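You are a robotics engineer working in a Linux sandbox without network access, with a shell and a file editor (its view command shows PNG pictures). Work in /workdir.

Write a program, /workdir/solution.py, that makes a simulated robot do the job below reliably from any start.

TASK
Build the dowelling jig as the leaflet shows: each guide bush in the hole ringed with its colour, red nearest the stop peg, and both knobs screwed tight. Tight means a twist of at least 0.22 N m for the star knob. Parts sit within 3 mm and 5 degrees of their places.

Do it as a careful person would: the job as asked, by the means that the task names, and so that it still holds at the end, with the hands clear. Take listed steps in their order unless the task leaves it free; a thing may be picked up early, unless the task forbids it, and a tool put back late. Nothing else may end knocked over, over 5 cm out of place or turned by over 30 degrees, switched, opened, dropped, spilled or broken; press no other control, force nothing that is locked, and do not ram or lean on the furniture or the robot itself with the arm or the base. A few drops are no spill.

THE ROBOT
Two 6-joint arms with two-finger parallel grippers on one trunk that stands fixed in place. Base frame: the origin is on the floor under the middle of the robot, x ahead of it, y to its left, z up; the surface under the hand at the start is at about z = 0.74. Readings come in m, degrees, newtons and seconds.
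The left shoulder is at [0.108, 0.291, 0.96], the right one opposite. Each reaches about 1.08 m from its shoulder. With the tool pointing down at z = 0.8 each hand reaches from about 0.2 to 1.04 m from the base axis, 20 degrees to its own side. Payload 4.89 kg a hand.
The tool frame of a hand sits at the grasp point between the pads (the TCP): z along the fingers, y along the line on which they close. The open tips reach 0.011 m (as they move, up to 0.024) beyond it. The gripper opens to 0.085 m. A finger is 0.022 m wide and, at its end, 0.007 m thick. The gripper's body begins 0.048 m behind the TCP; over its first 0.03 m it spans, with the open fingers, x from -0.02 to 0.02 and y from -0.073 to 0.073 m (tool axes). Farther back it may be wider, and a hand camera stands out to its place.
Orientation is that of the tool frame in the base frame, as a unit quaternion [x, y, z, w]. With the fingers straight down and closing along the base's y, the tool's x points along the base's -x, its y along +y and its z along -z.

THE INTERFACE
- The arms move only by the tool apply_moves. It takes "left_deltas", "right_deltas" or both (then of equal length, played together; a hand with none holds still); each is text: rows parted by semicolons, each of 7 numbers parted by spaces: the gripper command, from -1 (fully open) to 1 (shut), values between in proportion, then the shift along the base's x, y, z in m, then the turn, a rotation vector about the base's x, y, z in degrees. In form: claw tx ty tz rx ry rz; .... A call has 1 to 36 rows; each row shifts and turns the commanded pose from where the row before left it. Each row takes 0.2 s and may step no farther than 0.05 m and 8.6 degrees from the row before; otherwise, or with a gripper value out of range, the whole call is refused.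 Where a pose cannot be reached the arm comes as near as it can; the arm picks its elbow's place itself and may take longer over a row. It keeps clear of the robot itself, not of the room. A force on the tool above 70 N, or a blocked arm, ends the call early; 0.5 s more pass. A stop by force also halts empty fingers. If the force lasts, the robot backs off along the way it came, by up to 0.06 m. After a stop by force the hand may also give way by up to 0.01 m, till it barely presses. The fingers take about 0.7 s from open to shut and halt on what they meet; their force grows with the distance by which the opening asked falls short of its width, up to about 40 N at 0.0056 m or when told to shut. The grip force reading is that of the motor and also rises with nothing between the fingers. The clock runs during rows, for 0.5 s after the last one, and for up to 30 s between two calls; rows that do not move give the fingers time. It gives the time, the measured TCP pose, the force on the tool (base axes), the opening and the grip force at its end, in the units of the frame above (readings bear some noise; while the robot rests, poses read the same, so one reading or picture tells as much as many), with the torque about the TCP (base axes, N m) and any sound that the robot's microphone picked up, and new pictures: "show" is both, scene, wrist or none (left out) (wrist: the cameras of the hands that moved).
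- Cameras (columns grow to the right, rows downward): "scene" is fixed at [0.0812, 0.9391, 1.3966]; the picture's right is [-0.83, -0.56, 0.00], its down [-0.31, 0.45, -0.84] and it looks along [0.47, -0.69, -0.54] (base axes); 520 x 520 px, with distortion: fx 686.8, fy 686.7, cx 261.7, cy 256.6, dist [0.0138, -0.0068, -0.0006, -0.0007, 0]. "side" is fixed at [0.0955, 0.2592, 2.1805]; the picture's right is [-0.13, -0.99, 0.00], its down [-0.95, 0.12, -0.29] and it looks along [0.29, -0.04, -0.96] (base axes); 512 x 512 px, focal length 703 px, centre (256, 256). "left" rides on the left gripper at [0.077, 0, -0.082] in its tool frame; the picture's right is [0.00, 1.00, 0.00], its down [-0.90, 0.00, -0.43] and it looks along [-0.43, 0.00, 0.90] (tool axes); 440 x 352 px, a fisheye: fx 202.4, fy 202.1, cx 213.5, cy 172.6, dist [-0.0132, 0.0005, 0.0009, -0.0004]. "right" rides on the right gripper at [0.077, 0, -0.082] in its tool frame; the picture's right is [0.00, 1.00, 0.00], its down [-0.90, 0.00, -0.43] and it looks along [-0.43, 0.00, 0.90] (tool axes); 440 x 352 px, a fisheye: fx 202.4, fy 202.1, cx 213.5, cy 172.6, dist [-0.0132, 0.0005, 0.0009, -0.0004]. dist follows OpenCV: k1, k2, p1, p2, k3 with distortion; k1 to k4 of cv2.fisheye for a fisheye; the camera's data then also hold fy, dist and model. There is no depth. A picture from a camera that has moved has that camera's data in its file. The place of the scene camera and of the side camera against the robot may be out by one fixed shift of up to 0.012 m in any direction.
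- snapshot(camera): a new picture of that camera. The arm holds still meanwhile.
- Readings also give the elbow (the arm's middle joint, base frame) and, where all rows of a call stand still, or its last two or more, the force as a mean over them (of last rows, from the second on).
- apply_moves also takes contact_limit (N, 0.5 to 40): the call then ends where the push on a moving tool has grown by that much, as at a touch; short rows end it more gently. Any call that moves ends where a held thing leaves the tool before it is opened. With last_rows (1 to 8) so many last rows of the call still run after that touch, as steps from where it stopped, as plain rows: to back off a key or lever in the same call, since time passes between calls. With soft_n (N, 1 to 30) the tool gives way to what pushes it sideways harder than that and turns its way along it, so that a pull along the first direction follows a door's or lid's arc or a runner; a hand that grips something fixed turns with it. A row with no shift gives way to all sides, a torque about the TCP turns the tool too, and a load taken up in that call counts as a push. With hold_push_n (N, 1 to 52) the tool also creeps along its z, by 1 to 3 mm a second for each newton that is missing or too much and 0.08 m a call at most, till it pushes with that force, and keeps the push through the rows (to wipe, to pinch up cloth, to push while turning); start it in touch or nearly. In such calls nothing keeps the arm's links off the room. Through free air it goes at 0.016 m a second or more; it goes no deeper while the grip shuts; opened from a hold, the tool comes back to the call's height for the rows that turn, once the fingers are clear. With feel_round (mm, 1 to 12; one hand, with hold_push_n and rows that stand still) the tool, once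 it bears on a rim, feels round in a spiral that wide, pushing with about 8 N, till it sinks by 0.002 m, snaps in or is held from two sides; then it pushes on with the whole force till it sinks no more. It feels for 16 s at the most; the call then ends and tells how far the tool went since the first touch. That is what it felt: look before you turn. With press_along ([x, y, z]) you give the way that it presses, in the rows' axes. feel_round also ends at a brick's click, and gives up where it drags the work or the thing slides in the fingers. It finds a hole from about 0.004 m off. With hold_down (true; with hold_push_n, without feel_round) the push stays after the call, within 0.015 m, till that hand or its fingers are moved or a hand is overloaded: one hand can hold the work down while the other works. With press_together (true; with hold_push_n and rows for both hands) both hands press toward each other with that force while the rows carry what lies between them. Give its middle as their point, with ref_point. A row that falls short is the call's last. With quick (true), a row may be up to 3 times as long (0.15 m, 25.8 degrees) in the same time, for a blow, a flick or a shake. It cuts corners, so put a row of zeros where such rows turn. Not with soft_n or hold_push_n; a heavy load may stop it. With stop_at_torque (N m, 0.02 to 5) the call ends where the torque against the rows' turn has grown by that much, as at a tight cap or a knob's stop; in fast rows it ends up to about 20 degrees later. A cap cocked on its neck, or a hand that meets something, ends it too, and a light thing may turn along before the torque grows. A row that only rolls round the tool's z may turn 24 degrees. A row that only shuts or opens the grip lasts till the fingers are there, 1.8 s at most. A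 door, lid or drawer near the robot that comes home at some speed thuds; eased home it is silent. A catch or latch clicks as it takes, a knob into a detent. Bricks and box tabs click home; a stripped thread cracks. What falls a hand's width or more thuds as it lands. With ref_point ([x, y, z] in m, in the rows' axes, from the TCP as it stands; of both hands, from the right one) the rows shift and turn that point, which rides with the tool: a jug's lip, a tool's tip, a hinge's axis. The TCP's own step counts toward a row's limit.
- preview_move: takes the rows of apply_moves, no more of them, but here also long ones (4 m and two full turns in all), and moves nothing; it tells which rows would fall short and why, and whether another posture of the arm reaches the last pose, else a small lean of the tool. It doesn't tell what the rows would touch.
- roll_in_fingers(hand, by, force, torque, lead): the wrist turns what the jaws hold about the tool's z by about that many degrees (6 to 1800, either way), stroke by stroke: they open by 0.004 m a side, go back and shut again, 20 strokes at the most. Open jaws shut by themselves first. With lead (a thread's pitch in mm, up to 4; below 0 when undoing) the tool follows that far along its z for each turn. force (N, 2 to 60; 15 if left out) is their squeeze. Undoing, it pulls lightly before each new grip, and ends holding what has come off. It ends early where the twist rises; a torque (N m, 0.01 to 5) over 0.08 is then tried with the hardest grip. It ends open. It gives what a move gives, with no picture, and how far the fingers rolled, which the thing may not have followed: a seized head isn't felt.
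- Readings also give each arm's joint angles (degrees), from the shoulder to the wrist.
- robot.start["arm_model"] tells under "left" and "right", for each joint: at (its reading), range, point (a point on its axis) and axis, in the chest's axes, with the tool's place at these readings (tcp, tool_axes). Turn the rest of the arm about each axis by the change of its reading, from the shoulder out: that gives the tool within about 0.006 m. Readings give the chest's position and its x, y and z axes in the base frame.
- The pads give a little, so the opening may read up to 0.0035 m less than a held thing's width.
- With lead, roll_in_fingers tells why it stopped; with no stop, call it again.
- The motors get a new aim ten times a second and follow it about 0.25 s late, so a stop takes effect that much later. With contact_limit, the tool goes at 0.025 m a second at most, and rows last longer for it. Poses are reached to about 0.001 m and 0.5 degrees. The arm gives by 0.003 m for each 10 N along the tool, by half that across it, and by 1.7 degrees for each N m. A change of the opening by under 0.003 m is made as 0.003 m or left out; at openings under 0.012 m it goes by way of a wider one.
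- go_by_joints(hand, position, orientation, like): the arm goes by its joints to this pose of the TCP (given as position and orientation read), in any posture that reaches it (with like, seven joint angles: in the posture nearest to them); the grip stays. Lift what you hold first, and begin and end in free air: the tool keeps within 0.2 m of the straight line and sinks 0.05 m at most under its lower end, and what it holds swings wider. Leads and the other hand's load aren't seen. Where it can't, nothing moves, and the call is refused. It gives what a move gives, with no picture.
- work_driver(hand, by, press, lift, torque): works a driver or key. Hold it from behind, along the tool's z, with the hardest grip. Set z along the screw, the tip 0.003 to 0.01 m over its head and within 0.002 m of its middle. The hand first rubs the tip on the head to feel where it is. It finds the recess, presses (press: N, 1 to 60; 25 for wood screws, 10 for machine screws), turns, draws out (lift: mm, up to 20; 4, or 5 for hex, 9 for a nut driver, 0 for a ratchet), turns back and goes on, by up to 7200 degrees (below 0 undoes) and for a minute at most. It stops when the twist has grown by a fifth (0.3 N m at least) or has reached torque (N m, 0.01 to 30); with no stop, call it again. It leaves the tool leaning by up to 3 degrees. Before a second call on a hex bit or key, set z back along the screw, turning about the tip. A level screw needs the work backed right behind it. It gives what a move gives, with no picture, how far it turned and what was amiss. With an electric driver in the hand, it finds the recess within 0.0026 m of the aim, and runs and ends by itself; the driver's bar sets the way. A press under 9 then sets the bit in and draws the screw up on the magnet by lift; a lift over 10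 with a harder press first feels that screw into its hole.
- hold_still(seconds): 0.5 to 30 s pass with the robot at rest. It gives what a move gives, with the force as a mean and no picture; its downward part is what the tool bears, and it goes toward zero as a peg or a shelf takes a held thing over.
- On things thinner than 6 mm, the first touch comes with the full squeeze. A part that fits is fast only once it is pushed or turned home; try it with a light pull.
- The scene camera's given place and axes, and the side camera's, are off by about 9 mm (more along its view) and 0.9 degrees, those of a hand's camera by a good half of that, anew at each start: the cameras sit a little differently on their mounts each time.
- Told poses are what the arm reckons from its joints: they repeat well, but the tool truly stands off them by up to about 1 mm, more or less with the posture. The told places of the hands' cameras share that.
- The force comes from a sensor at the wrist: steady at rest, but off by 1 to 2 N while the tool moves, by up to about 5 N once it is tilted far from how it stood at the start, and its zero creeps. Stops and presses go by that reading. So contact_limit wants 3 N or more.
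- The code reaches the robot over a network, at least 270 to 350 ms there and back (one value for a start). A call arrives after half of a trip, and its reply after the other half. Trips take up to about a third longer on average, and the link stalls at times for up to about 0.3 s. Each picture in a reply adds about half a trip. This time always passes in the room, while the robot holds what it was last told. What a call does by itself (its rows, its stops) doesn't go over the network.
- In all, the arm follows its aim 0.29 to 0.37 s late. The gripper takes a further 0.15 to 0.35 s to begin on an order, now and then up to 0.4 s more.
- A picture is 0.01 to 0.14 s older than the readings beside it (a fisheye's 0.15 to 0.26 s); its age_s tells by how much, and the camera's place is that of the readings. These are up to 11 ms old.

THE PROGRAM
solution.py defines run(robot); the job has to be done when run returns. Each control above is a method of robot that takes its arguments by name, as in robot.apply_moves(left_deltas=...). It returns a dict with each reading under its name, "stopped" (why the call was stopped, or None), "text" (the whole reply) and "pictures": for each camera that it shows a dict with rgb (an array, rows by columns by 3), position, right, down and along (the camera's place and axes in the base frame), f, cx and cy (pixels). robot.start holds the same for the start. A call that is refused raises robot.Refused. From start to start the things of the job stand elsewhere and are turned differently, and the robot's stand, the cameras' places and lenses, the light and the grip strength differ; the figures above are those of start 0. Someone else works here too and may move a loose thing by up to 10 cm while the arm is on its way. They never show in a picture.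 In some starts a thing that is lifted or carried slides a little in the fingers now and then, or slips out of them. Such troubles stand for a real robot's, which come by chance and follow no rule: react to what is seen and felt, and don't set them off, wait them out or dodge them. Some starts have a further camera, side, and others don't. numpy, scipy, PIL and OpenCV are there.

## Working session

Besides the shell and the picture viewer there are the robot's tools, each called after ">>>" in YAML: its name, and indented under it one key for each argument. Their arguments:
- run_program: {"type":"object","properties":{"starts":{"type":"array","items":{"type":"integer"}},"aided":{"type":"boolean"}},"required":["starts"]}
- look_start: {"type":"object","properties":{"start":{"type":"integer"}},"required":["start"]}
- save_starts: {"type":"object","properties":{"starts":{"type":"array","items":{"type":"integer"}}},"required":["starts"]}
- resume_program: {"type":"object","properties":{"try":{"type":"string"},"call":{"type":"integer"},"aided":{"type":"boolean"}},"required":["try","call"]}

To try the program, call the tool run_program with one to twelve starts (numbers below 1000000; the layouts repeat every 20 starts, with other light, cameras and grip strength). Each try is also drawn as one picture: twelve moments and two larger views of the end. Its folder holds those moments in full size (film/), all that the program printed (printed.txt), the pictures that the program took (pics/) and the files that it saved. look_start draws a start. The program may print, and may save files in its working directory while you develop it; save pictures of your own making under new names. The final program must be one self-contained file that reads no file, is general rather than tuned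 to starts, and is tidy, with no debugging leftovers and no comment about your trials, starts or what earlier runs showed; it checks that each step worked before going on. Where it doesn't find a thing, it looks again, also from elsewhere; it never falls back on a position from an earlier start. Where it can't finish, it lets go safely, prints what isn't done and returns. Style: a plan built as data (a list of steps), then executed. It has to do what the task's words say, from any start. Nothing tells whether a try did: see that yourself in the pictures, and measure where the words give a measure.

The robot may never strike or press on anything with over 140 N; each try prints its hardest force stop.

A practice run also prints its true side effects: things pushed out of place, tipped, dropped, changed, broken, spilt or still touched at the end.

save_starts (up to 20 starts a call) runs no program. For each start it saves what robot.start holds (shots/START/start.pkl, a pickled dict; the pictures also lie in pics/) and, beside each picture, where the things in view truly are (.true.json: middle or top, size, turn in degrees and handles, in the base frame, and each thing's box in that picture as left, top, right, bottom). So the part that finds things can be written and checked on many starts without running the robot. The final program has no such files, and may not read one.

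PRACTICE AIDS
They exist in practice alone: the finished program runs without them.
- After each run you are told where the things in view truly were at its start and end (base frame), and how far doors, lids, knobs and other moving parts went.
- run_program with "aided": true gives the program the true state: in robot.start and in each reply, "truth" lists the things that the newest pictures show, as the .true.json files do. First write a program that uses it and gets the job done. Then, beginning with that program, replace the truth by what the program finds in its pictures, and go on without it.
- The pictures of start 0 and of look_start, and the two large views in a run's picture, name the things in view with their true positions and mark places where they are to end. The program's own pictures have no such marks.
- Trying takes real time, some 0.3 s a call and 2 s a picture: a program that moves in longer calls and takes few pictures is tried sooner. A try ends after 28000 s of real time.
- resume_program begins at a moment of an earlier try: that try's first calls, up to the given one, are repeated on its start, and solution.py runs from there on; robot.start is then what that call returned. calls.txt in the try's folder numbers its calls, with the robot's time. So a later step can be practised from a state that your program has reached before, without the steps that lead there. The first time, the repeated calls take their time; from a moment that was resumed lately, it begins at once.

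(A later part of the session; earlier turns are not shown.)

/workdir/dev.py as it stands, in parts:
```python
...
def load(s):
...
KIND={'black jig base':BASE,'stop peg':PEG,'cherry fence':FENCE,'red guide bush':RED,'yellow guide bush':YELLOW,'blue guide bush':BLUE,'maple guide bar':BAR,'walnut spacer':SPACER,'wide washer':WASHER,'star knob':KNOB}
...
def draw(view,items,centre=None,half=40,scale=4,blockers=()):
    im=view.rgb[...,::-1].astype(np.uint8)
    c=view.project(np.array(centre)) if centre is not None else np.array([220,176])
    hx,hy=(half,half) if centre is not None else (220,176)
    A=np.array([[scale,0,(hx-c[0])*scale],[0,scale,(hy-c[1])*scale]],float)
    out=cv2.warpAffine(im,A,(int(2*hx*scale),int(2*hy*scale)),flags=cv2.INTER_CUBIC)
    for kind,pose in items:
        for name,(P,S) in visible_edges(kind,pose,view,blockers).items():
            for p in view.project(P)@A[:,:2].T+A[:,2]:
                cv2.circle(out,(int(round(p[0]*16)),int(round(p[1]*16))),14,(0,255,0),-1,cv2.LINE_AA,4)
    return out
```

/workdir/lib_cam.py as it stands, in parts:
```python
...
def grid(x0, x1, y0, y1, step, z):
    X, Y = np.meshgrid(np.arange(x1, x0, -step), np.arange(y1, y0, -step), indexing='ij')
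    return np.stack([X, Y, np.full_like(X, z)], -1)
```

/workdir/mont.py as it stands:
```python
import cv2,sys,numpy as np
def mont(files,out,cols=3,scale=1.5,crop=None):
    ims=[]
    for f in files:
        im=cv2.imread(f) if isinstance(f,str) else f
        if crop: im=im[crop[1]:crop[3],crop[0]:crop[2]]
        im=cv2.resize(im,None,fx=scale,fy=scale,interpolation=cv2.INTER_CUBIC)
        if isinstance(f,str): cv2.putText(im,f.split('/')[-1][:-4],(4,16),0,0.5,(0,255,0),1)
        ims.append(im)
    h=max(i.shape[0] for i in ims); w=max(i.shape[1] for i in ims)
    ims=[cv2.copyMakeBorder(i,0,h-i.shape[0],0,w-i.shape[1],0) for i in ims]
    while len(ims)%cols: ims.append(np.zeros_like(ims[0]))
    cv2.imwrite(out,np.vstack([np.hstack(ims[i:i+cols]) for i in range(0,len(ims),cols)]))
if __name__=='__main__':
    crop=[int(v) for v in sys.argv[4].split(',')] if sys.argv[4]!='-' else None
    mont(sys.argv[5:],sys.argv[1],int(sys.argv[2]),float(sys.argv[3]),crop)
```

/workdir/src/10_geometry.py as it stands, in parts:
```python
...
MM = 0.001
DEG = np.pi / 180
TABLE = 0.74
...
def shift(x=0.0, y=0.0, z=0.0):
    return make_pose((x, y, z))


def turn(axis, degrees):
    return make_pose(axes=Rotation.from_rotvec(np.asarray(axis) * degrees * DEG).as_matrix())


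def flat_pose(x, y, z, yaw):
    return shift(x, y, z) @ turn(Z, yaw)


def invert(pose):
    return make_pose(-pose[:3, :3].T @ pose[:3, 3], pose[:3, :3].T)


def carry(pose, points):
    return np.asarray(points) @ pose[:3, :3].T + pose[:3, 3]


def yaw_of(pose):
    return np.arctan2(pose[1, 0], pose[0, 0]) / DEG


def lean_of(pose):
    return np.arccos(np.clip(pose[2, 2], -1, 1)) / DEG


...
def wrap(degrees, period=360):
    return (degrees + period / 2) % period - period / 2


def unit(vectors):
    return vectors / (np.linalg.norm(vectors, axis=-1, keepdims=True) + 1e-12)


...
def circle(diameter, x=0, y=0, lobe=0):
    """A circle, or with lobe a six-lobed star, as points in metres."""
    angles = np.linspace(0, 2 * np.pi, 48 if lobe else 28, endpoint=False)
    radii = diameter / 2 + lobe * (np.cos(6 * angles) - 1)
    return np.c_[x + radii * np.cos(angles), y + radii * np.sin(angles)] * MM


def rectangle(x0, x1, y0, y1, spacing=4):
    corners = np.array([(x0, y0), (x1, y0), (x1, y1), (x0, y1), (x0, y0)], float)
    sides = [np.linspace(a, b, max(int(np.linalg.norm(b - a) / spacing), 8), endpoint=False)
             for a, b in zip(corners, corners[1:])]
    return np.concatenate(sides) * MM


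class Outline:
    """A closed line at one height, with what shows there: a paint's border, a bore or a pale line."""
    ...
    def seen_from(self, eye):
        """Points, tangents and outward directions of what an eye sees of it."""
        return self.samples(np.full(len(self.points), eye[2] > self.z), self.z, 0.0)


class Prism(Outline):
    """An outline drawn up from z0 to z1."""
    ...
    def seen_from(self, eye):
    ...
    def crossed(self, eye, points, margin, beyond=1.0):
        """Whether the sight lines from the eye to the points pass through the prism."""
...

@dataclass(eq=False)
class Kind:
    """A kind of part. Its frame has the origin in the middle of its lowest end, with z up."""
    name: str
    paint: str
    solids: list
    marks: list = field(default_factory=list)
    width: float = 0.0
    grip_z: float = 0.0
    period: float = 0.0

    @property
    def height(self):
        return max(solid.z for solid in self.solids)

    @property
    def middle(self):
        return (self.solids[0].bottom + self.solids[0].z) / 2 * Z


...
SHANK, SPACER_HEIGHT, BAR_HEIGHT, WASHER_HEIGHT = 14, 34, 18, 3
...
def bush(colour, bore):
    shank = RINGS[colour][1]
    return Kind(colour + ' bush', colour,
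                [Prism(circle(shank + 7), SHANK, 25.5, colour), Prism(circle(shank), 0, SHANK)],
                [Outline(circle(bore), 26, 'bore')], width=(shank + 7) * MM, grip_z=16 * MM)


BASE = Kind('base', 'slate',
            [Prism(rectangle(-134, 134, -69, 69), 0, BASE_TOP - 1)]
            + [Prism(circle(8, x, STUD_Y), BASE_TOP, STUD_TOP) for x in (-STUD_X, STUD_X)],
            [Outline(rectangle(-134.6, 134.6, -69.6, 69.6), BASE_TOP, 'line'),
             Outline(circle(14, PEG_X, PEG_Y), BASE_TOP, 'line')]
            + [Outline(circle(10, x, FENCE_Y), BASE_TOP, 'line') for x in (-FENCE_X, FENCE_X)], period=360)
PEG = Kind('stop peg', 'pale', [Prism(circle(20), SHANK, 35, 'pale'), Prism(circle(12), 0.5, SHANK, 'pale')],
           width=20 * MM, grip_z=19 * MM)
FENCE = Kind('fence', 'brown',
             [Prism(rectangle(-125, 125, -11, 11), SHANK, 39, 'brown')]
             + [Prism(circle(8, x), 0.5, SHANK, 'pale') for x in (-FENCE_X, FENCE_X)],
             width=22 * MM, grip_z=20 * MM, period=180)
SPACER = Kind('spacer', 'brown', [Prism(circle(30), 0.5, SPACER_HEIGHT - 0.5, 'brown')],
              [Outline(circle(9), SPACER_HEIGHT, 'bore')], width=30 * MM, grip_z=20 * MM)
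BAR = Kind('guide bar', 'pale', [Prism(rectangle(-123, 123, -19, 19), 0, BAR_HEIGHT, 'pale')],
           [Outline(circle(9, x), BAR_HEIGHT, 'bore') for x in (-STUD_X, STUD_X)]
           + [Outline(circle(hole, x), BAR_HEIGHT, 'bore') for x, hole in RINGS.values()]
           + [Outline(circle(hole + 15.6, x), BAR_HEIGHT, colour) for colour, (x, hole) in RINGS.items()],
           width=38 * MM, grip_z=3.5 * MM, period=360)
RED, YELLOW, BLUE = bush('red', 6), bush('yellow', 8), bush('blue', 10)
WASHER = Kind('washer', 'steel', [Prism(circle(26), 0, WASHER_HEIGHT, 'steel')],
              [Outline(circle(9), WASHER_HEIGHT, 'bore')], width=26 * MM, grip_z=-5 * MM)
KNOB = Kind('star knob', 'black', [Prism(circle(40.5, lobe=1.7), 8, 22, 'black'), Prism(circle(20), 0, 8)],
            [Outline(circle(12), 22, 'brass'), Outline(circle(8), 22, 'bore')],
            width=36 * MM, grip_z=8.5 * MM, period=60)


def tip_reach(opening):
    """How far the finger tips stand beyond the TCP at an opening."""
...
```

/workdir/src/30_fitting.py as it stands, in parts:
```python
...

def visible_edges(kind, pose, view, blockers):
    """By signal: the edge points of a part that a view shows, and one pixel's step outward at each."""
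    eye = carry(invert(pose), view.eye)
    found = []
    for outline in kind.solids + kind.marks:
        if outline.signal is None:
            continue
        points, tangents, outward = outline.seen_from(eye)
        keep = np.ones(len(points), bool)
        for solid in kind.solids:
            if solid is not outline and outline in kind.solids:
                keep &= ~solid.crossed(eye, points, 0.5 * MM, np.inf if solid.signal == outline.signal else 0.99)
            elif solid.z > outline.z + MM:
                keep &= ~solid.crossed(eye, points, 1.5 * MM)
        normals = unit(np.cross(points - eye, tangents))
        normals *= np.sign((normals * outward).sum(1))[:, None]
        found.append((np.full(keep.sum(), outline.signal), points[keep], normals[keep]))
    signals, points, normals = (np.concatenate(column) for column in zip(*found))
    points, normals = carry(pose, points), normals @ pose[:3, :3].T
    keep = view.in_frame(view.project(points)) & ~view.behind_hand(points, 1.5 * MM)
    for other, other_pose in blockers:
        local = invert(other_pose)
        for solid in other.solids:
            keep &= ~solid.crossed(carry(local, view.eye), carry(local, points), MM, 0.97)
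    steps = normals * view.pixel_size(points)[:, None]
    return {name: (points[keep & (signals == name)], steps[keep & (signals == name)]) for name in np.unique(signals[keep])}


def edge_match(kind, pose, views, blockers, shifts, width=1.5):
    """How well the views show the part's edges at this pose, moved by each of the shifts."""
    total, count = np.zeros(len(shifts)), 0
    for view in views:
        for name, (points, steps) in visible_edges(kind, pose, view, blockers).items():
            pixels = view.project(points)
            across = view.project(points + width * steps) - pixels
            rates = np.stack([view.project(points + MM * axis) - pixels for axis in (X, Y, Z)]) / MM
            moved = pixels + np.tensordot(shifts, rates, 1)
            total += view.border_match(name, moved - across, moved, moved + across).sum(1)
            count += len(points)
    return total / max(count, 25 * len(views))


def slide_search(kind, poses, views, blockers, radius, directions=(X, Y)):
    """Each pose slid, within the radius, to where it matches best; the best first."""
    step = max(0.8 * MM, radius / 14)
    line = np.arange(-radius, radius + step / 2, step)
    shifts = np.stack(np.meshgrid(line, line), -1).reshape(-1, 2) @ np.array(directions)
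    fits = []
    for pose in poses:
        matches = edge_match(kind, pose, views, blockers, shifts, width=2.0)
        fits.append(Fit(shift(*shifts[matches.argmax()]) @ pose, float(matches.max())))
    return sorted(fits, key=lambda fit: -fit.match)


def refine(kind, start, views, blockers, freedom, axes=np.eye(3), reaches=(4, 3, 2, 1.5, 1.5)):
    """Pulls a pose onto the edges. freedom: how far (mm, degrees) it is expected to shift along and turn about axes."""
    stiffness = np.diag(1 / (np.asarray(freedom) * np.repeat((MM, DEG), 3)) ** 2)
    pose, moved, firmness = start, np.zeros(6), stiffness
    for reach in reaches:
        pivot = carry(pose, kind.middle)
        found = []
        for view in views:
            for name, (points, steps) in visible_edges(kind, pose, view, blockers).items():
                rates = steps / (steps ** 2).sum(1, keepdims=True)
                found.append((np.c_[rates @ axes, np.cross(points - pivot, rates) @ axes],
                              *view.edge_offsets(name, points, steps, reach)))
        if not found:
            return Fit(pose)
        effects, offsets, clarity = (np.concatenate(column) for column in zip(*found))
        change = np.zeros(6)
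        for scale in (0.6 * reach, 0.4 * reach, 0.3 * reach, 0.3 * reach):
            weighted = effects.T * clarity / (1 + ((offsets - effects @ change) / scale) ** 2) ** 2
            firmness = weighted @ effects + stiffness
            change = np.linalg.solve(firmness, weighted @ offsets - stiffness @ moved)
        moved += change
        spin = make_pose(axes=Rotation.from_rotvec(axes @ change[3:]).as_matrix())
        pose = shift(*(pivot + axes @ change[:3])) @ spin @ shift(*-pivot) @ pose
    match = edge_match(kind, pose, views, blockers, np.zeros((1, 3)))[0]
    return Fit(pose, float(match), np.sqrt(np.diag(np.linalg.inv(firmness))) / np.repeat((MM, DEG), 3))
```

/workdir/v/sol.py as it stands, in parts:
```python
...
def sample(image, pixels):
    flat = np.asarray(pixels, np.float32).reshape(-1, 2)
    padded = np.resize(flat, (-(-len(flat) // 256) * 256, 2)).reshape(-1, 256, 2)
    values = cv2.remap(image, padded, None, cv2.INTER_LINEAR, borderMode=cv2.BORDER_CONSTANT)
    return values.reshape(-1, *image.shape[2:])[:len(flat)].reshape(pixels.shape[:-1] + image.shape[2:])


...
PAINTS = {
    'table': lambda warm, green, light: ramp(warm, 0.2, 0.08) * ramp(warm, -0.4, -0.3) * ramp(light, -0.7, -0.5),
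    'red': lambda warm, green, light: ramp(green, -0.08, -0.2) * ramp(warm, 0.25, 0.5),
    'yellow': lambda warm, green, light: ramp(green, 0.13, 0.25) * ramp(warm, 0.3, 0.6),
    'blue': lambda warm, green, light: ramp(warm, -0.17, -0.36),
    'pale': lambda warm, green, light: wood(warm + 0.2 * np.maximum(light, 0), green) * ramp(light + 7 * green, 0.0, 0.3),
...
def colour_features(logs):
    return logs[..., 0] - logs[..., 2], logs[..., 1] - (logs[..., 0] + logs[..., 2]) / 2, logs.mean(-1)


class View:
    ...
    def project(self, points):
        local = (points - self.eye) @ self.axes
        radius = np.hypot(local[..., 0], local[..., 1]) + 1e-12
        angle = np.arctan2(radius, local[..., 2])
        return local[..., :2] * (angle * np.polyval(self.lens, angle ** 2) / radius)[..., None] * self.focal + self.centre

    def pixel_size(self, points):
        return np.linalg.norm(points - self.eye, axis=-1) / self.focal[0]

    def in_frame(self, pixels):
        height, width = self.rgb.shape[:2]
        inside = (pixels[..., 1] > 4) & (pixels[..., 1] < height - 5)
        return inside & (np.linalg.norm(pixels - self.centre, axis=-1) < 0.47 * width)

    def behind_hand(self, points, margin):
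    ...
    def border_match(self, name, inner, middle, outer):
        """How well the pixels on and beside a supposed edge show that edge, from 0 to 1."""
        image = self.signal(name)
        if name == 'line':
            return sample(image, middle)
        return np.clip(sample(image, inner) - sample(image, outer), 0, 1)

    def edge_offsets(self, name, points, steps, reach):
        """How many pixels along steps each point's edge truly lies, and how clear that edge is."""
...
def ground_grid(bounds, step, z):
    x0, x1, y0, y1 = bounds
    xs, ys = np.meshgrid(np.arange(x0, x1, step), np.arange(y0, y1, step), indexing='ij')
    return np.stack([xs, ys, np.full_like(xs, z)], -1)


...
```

```bash
cd /workdir && python3 - <<'EOF'
import re
p='src/10_geometry.py'; s=open(p).read()
s=s.replace("""                [Prism(circle(shank + 7), SHANK, 25.5, colour), Prism(circle(shank), 0, SHANK)],
                [Outline(circle(bore), 26, 'bore')], width=(shank + 7) * MM, grip_z=16 * MM)""",
"""                [Prism(circle(shank + 6.4), SHANK + 0.3, 25.7, colour), Prism(circle(shank), 0, SHANK)],
                [Outline(circle(bore - 0.7), 26, 'bore')], width=(shank + 7) * MM, grip_z=16 * MM, tilts=(0, 90, 180))""")
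s=s.replace("    period: float = 0.0\n","    period: float = 0.0\n    tilts: tuple = (0,)\n")
s=s.replace("Prism(circle(20), SHANK, 35, 'pale')","Prism(circle(20), SHANK + 0.5, 35.5, 'pale')")
s=s.replace("width=20 * MM, grip_z=19 * MM)","width=20 * MM, grip_z=19 * MM, tilts=(0, 90, 180))")
s=s.replace("Prism(rectangle(-125, 125, -11, 11), SHANK, 39, 'brown')","Prism(rectangle(-125, 125, -11, 11), SHANK, 38, 'brown')")
s=s.replace("grip_z=20 * MM, period=180)","grip_z=20 * MM, period=180, tilts=(0, 90, 180))")
s=s.replace("Prism(circle(30), 0.5, SPACER_HEIGHT - 0.5, 'brown')","Prism(circle(30), 0.5, SPACER_HEIGHT - 1, 'brown')")
s=s.replace("width=30 * MM, grip_z=20 * MM)","width=30 * MM, grip_z=22 * MM, tilts=(0, 90))")
s=s.replace("Prism(circle(26), 0, WASHER_HEIGHT, 'steel')","Prism(circle(25.4), 0, WASHER_HEIGHT, 'steel')")
s=s.replace("Outline(circle(9), WASHER_HEIGHT, 'bore')","Outline(circle(9.3), WASHER_HEIGHT, 'bore')")
s=s.replace("8, 22, 'black')","8, 21.5, 'black')")
s=s.replace("""width=36 * MM, grip_z=8.5 * MM, period=60)
""","""width=36 * MM, grip_z=8.5 * MM, period=60)
LEAFLET = Kind('leaflet', 'paper', [Prism(rectangle(-210, 210, 0, 297, spacing=10), -2, 0, 'paper')], period=360)
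LEAFLET_SLOPE = 63
""")
open(p,'w').write(s)

p='src/30_fitting.py'; s=open(p).read()
a=s.index('def visible_edges'); b=s.index('def slide_search')
s=s[:a]+'''def visible_edges(kind, pose, view, blockers):
    """For each outline of a part: the points that a view shows, and one pixel's step outward at each."""
    eye = carry(invert(pose), view.eye)
    outlines = [outline for outline in kind.solids + kind.marks if outline.signal]
    found = []
    for index, outline in enumerate(outlines):
        points, tangents, outward = outline.seen_from(eye)
        keep = np.ones(len(points), bool)
        for solid in kind.solids:
            if solid is not outline and outline in kind.solids:
                keep &= ~solid.crossed(eye, points, 0.5 * MM, np.inf if solid.signal == outline.signal else 0.99)
            elif solid.z > outline.z + MM:
                keep &= ~solid.crossed(eye, points, 1.5 * MM)
        normals = unit(np.cross(points - eye, tangents))
        normals *= np.sign((normals * outward).sum(1))[:, None]
        found.append((np.full(keep.sum(), index), points[keep], normals[keep]))
    owners, points, normals = (np.concatenate(column) for column in zip(*found))
    points, normals = carry(pose, points), normals @ pose[:3, :3].T
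    keep = view.in_frame(view.project(points)) & ~view.behind_hand(points, 1.5 * MM)
    for other in blockers:
        local = invert(other.pose)
        for solid in other.kind.solids:
            keep &= ~solid.crossed(carry(local, view.eye), carry(local, points), MM, 0.97)
    steps = normals * view.pixel_size(points)[:, None]
    return [(outlines[index], points[keep & (owners == index)], steps[keep & (owners == index)])
            for index in np.unique(owners[keep])]


def edge_match(kind, pose, views, blockers, shifts, width=1.5):
    """How well the views show the part's edges at this pose, moved by each of the shifts."""
    total, count = np.zeros(len(shifts)), 0
    for view in views:
        for outline, points, steps in visible_edges(kind, pose, view, blockers):
            pixels = view.project(points)
            across = view.project(points + width * steps) - pixels
            rates = np.stack([view.project(points + MM * axis) - pixels for axis in (X, Y, Z)]) / MM
            moved = pixels + np.tensordot(shifts, rates, 1)
            weight = min(1, 60 / len(outline.points))
            total += weight * view.border_match(outline.signal, moved - across, moved, moved + across).sum(1)
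            count += weight * len(points)
    return total / max(count, 20 * len(views), 1)


'''+s[b:]
s=s.replace("for name, (points, steps) in visible_edges(kind, pose, view, blockers).items():\n                rates","for outline, points, steps in visible_edges(kind, pose, view, blockers):\n                rates").replace("view.edge_offsets(name,","view.edge_offsets(outline.signal,")
s=s.replace('''@dataclass
class Fit:
    pose: np.ndarray
    match: float = 0.0
    spread: np.ndarray = field(default_factory=lambda: np.full(6, np.inf))
''','''@dataclass(eq=False)
class Thing:
    """A part at a pose, and how well the pictures bear that out."""
    kind: Kind
    pose: np.ndarray
    match: float = 0.0

    @property
    def middle(self):
        return carry(self.pose, self.kind.middle)

    def cloud(self):
        return carry(self.pose, np.concatenate([solid.cloud() for solid in self.kind.solids]))
''')
s=s.replace("Fit(shift(*shifts[matches.argmax()]) @ pose,","Thing(kind, shift(*shifts[matches.argmax()]) @ pose,").replace("return Fit(pose)","return Thing(kind, pose)")
s=s.replace("    return Fit(pose, float(match), np.sqrt(np.diag(np.linalg.inv(firmness))) / np.repeat((MM, DEG), 3))","    return Thing(kind, pose, float(match))")
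s=s.replace("    pose, moved, firmness = start, np.zeros(6), stiffness\n","    pose, moved = start, np.zeros(6)\n")
s=s.replace("""            firmness = weighted @ effects + stiffness
            change = np.linalg.solve(firmness, weighted""","""            change = np.linalg.solve(weighted @ effects + stiffness, weighted""")
open(p,'w').write(s)
s=open('dev.py').read()
s=s.replace("for name,(P,S) in visible_edges(kind,pose,view,blockers).items():","for name,P,S in visible_edges(kind,pose,view,blockers):")
open('dev.py','w').write(s)
EOF
cat > src/40_finding.py <<'EOF'


# ---------------------------------------------------------------- finding things on the table

class Chart:
    """Views merged into one picture from above, which is sharp at one height."""
    BOUNDS, STEP = (0.14, 1.14, -0.72, 0.72), 2 * MM

    def __init__(self, views, z):
        self.grid = ground_grid(self.BOUNDS, self.STEP, z)
        total, weight = np.zeros(self.grid.shape), np.zeros(self.grid.shape[:2])
        for view in views:
            near = np.linalg.norm(self.grid - view.eye, axis=-1) < 0.62
            pixels, rays = view.project(self.grid[near]), self.grid[near] - view.eye
            trust = (rays[:, 2] / (rays ** 2).sum(1)) ** 4 * (sample(view.clear, pixels) > 0.99)
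            total[near] += trust[:, None] * sample(view.logs, pixels)
            weight[near] += trust
        self.seen = weight > 0
        self.features = colour_features(total / (weight[..., None] + 1e-9))

    def paint(self, name):
        return (PAINTS[name](*self.features) * self.seen).astype(np.float32)

    def area(self, points, margin=0.0):
        """The cells within a margin of the points' convex hull."""
        cells = (points[:, :2] - self.grid[0, 0, :2])[:, ::-1] / self.STEP
        hull = cv2.convexHull(np.round(cells).astype(np.int32))
        mask = cv2.fillConvexPoly(np.zeros(self.seen.shape, np.uint8), hull, 1)
        return cv2.polylines(mask, [hull], True, 1, int(2 * margin / self.STEP) + 1) > 0

    def peaks(self, paint, corners, yaws, allowed, count):
        """The poses at which a patch of this paint and outline stands out most from its surroundings."""
        image = self.paint(paint)
        half = int(np.linalg.norm(corners, axis=1).max() / self.STEP) + 6
        heats = []
        for yaw in yaws:
            cells = (corners @ turn(Z, yaw)[:2, :2].T)[:, ::-1] / self.STEP + half
            inside = cv2.fillPoly(np.zeros((2 * half + 1,) * 2, np.float32), [np.round(cells).astype(np.int32)], 1)
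            around = cv2.dilate(inside, cv2.getStructuringElement(cv2.MORPH_ELLIPSE, (11, 11))) - inside
            heats.append(cv2.filter2D(image, -1, inside / inside.sum() - around / around.sum()))
        heat, best = np.max(heats, axis=0) * allowed, np.argmax(heats, axis=0)
        poses = []
        while len(poses) < count and heat.max() > 0.06:
            cell = np.unravel_index(heat.argmax(), heat.shape)
            poses.append(flat_pose(*self.grid[cell], yaws[best[cell]]))
            heat[self.area(carry(poses[-1], np.c_[corners, np.zeros(len(corners))]), 8 * MM)] = 0
        return poses


def table_top(views):
    """The corners of the table."""
    chart = Chart(views, TABLE)
    bare = cv2.morphologyEx((chart.paint('table') > 0.6).astype(np.uint8), cv2.MORPH_OPEN, np.ones((9, 9)))
    _, labels, stats, _ = cv2.connectedComponentsWithStats(bare)
    points = chart.grid[labels == 1 + stats[1:, cv2.CC_STAT_AREA].argmax()]
    return cv2.convexHull(points[:, :2].astype(np.float32))[:, 0]


def best_views(views, point, blockers, count):
    """The nearest views that show a point."""
    def shows(view):
        hidden = any(solid.crossed(carry(invert(other.pose), view.eye), carry(invert(other.pose), point[None]), 0, 0.9)[0]
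                     for other in blockers for solid in other.kind.solids)
        return sample(view.clear, view.project(point[None]))[0] > 0.99 and not hidden
    return sorted(filter(shows, views), key=lambda view: np.linalg.norm(view.eye - point))[:count]


def find_leaflet(views):
    chart = Chart(views, TABLE)
    fits = []
    for guess in chart.peaks('paper', rectangle(-210, 210, 0, 40), np.arange(-140, -39, 4), chart.seen, 3):
        pose = guess @ turn(X, LEAFLET_SLOPE)
        seen = best_views(views, pose[:3, 3], [], 6)
        fits.append(refine(LEAFLET, pose, seen, [], (20, 20, 0.1, 3, 0.1, 4), guess[:3, :3], reaches=(8, 6, 4, 3)))
    return max(fits, key=lambda fit: fit.match, default=None)


def resting_poses(kind, spot, tilt):
    """The poses in which a part may rest at a spot on the table, tilted so about its x axis."""
    if kind.solids[0].corners.max() > 0.1:
        yaws = yaw_of(spot) + np.array([0, 180] if kind.period == 360 or tilt == 90 else [0])
    else:
        yaws = np.arange(0, 360, 20) if tilt == 90 else np.arange(0, max(kind.period, 1), 12)
    tipped = Thing(kind, turn(X, tilt))
    resting = shift(*-tipped.middle[:2], -tipped.cloud()[:, 2].min()) @ tipped.pose
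    return [flat_pose(*spot[:2, 3], TABLE + kind.perch, yaw) @ resting for yaw in yaws]


def identify(kind, spot, views, blockers):
    """The pose near a spot that fits a kind of part best."""
    views = best_views(views, spot[:3, 3], blockers, 4)
    fits = []
    for tilt in kind.tilts:
        for guess in slide_search(kind, resting_poses(kind, spot, tilt), views, blockers, 8 * MM)[:2]:
            fit = refine(kind, guess.pose, views, blockers, (4, 4, 3, 5, 5, 6))
            fit.match -= 0.06 * (tilt != 0) + 0.02 * max(0, TABLE - 2 * MM - fit.cloud()[:, 2].min()) / MM
            fits.append(fit)
    return max(fits, key=lambda fit: fit.match)


def search(kind, views, table, known, count):
    """The likeliest places of a kind of part, away from the things already known."""
    top = kind.solids[0]
    chart = Chart(views, TABLE + kind.perch + top.z - 3 * MM)
    allowed = chart.area(table, 0.015)
    for other in known:
        allowed &= ~chart.area(other.cloud(), 0.01 if other.kind is LEAFLET else 0)
    yaws = np.arange(0, 180, 4) if top.corners.max() > 0.1 else [0]
    spots = chart.peaks(kind.paint, top.corners, yaws, allowed, count + 3)
    fits = sorted((identify(kind, spot, views, known) for spot in spots), key=lambda fit: -fit.match)
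    apart = [fit for i, fit in enumerate(fits)
             if all(np.linalg.norm(fit.middle - other.middle) > 0.018 for other in fits[:i])]
    return apart
EOF
python3 - <<'EOF'
p='/workdir/src/10_geometry.py'; s=open(p).read()
s=s.replace("    tilts: tuple = (0,)\n","    tilts: tuple = (0,)\n    perch: float = 0.0\n")
s=s.replace("width=26 * MM, grip_z=-5 * MM)","width=26 * MM, grip_z=-5 * MM, perch=22 * MM)")
open(p,'w').write(s)
EOF
cat > t4.py <<'EOF'
from dev import *
INV={v:k for k,v in KIND.items()}
for s in map(int,sys.argv[1:]):
    V,T=load(s); V=[v for v in V if v.tag in('cal','survey')]
    t0=time.time()
    lf=find_leaflet(V[:10]); tab=table_top(V)
    t=[t for t in T if 'leaflet' in t['name']][0]
    c=carry(flat_pose(*lf.pose[:3,3],yaw_of(lf.pose)),[0,0.096,0])
    out=f"{s} leaf {lf.match:.2f} d{(c[:2]-t['centre'][:2])/MM} y{wrap(yaw_of(lf.pose)-t['yaw']):.0f} sl{lean_of(lf.pose):.0f} |"
    known=[lf]
    for k,n in((BASE,1),(BAR,1),(FENCE,1),(RED,1),(YELLOW,1),(BLUE,1),(SPACER,2),(KNOB,2),(WASHER,2),(PEG,1)):
        F=search(k,V,tab,known,n); known+=F[:n]
        out+=' '+k.name[:4]
        for f in F[:n]:
            c=carry(f.pose,[0,0,k.height/2])
            t=min([t for t in T if t['name']==INV[k]],key=lambda t:np.linalg.norm(c-t['centre']))
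            e=np.linalg.norm(c-t['centre'])/MM; dl=abs(lean_of(f.pose)-t['tilt']); dy=abs(wrap(yaw_of(f.pose)-t['yaw'],k.period)) if k.period else 0
            out+=f" {f.match:.2f}"+(f"!!(e{e:.0f} l{lean_of(f.pose):.0f}/{t['tilt']} y{dy:.0f})" if e>3 or dl>6 or dy>4 else '')
        out+=f"/{F[n].match:.2f}" if len(F)>n else '/-'
    print(out,f'{time.time()-t0:.0f}s',flush=True)
EOF
(OMP_NUM_THREADS=1 python3 t4.py 20 21 22 23 24 25 26 27 28 29 > v/o1.txt 2>&1 & sleep 2; OMP_NUM_THREADS=1 python3 t4.py 30 31 32 33 34 35 36 37 38 39 > v/o2.txt 2>&1; wait); cat v/o1.txt v/o2.txt
```

```text
20 leaf 0.62 d[-449.61  298.3 ] y-4 sl66 | base 0.13!!(e14 l1/0 y0)/0.06 guid 0.51!!(e2 l6/0 y0)/0.15 fenc 0.77/0.30 red  0.74/- yell 0.85!!(e13 l180/0 y0)/0.29 blue 0.76/- spac 0.64 0.64/0.17 star 0.67 0.20!!(e165 l1/0 y5)/0.20 wash 0.57 0.39/0.20 stop 0.70!!(e3 l0/0 y0)/0.38 18s
21 leaf 0.45 d[-462.33  249.61] y8 sl64 | base 0.23!!(e100 l1/0 y101)/0.09 guid 0.71/0.20 fenc 0.96/0.44 red  0.18!!(e602 l0/0 y0)/0.11 yell 0.95/0.31 blue 0.90/- spac 0.70 0.66/0.24 star 0.70 0.22!!(e146 l0/0 y17)/0.20 wash 0.56 0.51/0.17 stop 0.67/0.33 18s
22 leaf 0.86 d[1.89 7.93] y-0 sl63 | base 0.19!!(e294 l1/0 y104)/0.04 guid 0.71/0.15 fenc 0.93/0.40 red /- yell 0.96/0.35 blue 0.92/- spac 0.75 0.67/0.33 star 0.74 0.33!!(e334 l0/0 y28)/0.14 wash 0.59 0.53/0.15 stop 0.83/0.11 18s
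23 leaf 0.69 d[3.83 9.33] y-0 sl63 | base 0.24!!(e395 l2/0 y13)/0.21 guid 0.82/0.17 fenc 0.91/0.47 red  0.86/0.00 yell 0.95/0.36 blue 0.84/0.00 spac 0.67 0.53/0.34 star 0.67 0.66/0.18 wash 0.40 0.39/0.24 stop 0.24!!(e939 l90/0 y0)/0.18 18s
24 leaf 0.38 d[-457.95  374.98] y-2 sl64 | base 0.10!!(e460 l2/0 y73)/0.05 guid 0.78/0.18 fenc 0.85/0.36 red  0.82/- yell 0.86/0.31 blue 0.85/- spac 0.70 0.69/0.19 star 0.20!!(e288 l0/0 y28) 0.19!!(e264 l0/0 y18)/0.18 wash 0.67 0.16!!(e526 l0/0 y0)/0.14 stop 0.33!!(e537 l90/0 y0)/0.24 19s
25 leaf 0.51 d[-421.2   -72.43] y7 sl62 | base 0.15!!(e27 l1/0 y0)/0.10 guid 0.70/0.19 fenc 0.57!!(e56 l2/0 y0)/0.34 red  0.00!!(e11 l0/0 y0)/- yell 0.98/0.33 blue 0.86/- spac 0.71 0.21!!(e796 l89/0 y0)/0.21 star 0.74 0.20!!(e229 l3/0 y21)/0.19 wash 0.60 0.49/0.21 stop 0.33!!(e347 l1/90 y0)/0.19 19s
26 leaf 0.56 d[-469.81  -30.59] y5 sl69 | base 0.20!!(e275 l1/0 y121)/0.06 guid 0.58/0.14 fenc 0.49!!(e63 l4/4 y0)/0.33 red /- yell 0.94/0.31 blue 0.79/- spac 0.74 0.72/0.25 star 0.62 0.61/0.19 wash 0.65 0.59/0.20 stop 0.53/0.35 19s
27 leaf 0.49 d[-463.68    5.56] y-2 sl64 | base 0.14!!(e133 l1/0 y67)/0.08 guid 0.71/0.14 fenc 0.75/0.32 red  0.85/- yell 0.95/0.27 blue 0.83/- spac 0.65 0.62/0.28 star 0.68 0.15!!(e404 l1/0 y4)/0.14 wash 0.66 0.50/0.24 stop 0.81/0.22 18s
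28 leaf 0.28 d[-35.   231.65] y45 sl64 | base 0.40/0.13 guid 0.65/0.16 fenc 0.79/0.31 red  0.76/- yell 0.90/0.35 blue 0.85/- spac 0.67 0.55/0.27 star 0.71 0.22!!(e403 l2/0 y23)/0.18 wash 0.57 0.21!!(e461 l1/0 y0)/0.17 stop 0.38!!(e834 l90/0 y0)/0.31 18s
29 leaf 0.44 d[ 4.76 58.76] y0 sl63 | base 0.18!!(e9 l2/0 y0)/0.06 guid 0.59/0.16 fenc 0.74/0.35 red  0.76!!(e9 l91/0 y0)/- yell 0.64/0.30 blue 0.78/- spac 0.75 0.63/0.27 star 0.62 0.41!!(e2 l1/0 y15)/0.12 wash 0.50 0.50/0.24 stop 0.71/0.38 19s
30 leaf 0.56 d[-429.58  110.24] y3 sl69 | base 0.25!!(e10 l1/0 y0)/0.08 guid 0.58/0.15 fenc 0.51!!(e84 l2/0 y1)/0.43 red  0.17!!(e423 l0/0 y0)/- yell 0.77/0.35 blue 0.86/- spac 0.68 0.67/0.28 star 0.69 0.68/0.20 wash 0.46 0.19!!(e464 l0/0 y0)/0.18 stop 0.62/0.24 18s
31 leaf 0.56 d[-449.02   37.06] y1 sl63 | base 0.48/0.12 guid 0.49!!(e3 l0/0 y0)/0.20 fenc 0.80!!(e8 l1/0 y0)/0.34 red  0.79/- yell 0.91/0.40 blue 0.27!!(e498 l90/0 y0)/- spac 0.59 0.39!!(e249 l90/0 y0)/0.31 star 0.64 0.52!!(e1 l4/0 y10)/0.35 wash 0.56 0.44/0.17 stop 0.62!!(e3 l2/0 y0)/0.31 17s
32 leaf 0.09 d[-476.06  141.07] y-2 sl63 | base 0.13!!(e141 l1/0 y97)/0.11 guid 0.86/0.14 fenc 0.48!!(e613 l3/0 y89)/0.38 red  0.92/- yell 0.98/0.32 blue 0.91/- spac 0.77 0.63/0.28 star 0.68 0.58!!(e1 l1/0 y9)/0.15 wash 0.64 0.57/0.16 stop 0.86/0.25 19s
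33 leaf 0.49 d[-476.18  221.48] y-1 sl67 | base 0.23!!(e10 l0/0 y1)/0.07 guid 0.79/0.12 fenc 0.64!!(e18 l7/7 y0)/0.38 red  0.80/0.16 yell 0.34!!(e665 l0/0 y0)/0.31 blue 0.90/0.17 spac 0.81 0.81/0.22 star 0.71 0.17!!(e222 l2/0 y22)/0.17 wash 0.73 0.24!!(e464 l0/0 y0)/0.20 stop 0.71/0.29 21s
34 leaf 0.63 d[ 4.36 -5.38] y0 sl62 | base 0.20!!(e391 l0/0 y17)/0.13 guid 0.77/0.12 fenc 0.45!!(e795 l3/0 y84)/0.39 red  0.81/- yell 0.88/0.34 blue 0.82/- spac 0.71 0.67/0.29 star 0.67 0.20!!(e495 l1/0 y1)/0.18 wash 0.42 0.26!!(e464 l0/0 y0)/0.23 stop 0.66/0.23 18s
35 leaf 0.53 d[-465.59   73.53] y5 sl66 | base 0.20!!(e18 l0/0 y180)/0.15 guid 0.70/0.20 fenc 0.40!!(e365 l19/90 y88)/0.31 red  0.91!!(e14 l179/0 y0)/0.14 yell 0.92/0.34 blue/- spac 0.65 0.61/0.19 star 0.71 0.24!!(e345 l1/0 y10)/0.20 wash 0.60 0.48/0.22 stop 0.83!!(e4 l10/0 y0)/0.41 20s
36 leaf 0.54 d[-469.24  -35.3 ] y0 sl67 | base 0.36/0.14 guid 0.57/0.17 fenc 0.96/0.41 red  0.79/- yell 0.87/0.33 blue 0.92/- spac 0.69 0.18!!(e201 l0/0 y0)/0.16 star 0.66 0.20!!(e279 l1/0 y2)/0.19 wash 0.54 0.38/0.25 stop 0.39!!(e673 l89/0 y0)/0.38 19s
37 leaf 0.40 d[-463.58 -337.06] y5 sl67 | base 0.14!!(e251 l1/0 y122)/0.13 guid 0.85/0.14 fenc 0.86/0.46 red  0.89/- yell 0.94/0.30 blue 0.94/- spac 0.69 0.26!!(e481 l89/0 y0)/0.24 star 0.68 0.63/0.21 wash 0.40 0.19!!(e463 l1/0 y0)/0.18 stop 0.75/0.24 19s
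38 leaf 0.41 d[  71.   -148.33] y-50 sl59 | base 0.27!!(e9 l0/0 y0)/0.14 guid 0.69/0.10 fenc 0.75/0.33 red  0.93/0.19 yell 0.88/0.36 blue 0.91/- spac 0.80 0.70/0.25 star 0.66 0.22!!(e101 l2/0 y20)/0.20 wash 0.67 0.59/0.19 stop 0.37!!(e468 l90/0 y0)/0.28 19s
39 leaf 0.61 d[ 7.02 48.66] y2 sl66 | base 0.24!!(e10 l1/0 y0)/0.08 guid 0.65/0.17 fenc 0.94/0.40 red  0.86/- yell 0.93/0.20 blue 0.87/- spac 0.75 0.59/0.22 star 0.66 0.61/0.19 wash 0.55 0.47/0.14 stop 0.92/0.29 19s
```

```bash
cd /workdir && cat > t5.py <<'EOF'
from dev import *
ims=[]
paints=sys.argv[1].split(','); z=float(sys.argv[2]); n=int(sys.argv[3])
for s in map(int,sys.argv[4:]):
    V,T=load(s); V=[v for v in V if v.tag in('cal','survey')][:n]
    c=Chart(V,z); tab=table_top(V)
    w,g,l=c.features
    logs=np.stack([l-g/3+w/2,l+2*g/3,l-g/3-w/2],-1)
    im=np.clip(np.exp(logs)*[95,105,125],0,255)[...,::-1].astype(np.uint8).copy()
    cv2.polylines(im,[np.round((tab-c.grid[0,0,:2])[:,::-1]/c.STEP).astype(np.int32)],True,(0,255,0),1)
    ims.append(im[::-1,::-1].copy())
    for p in paints: ims.append(cv2.cvtColor((c.paint(p)*255).astype(np.uint8),8)[::-1,::-1].copy())
mont(ims,'v/a.png',len(paints)+1,0.75)
EOF
python3 t5.py paper,slate 0.74 10 20 24 28 32
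```

```text
(no output)
```

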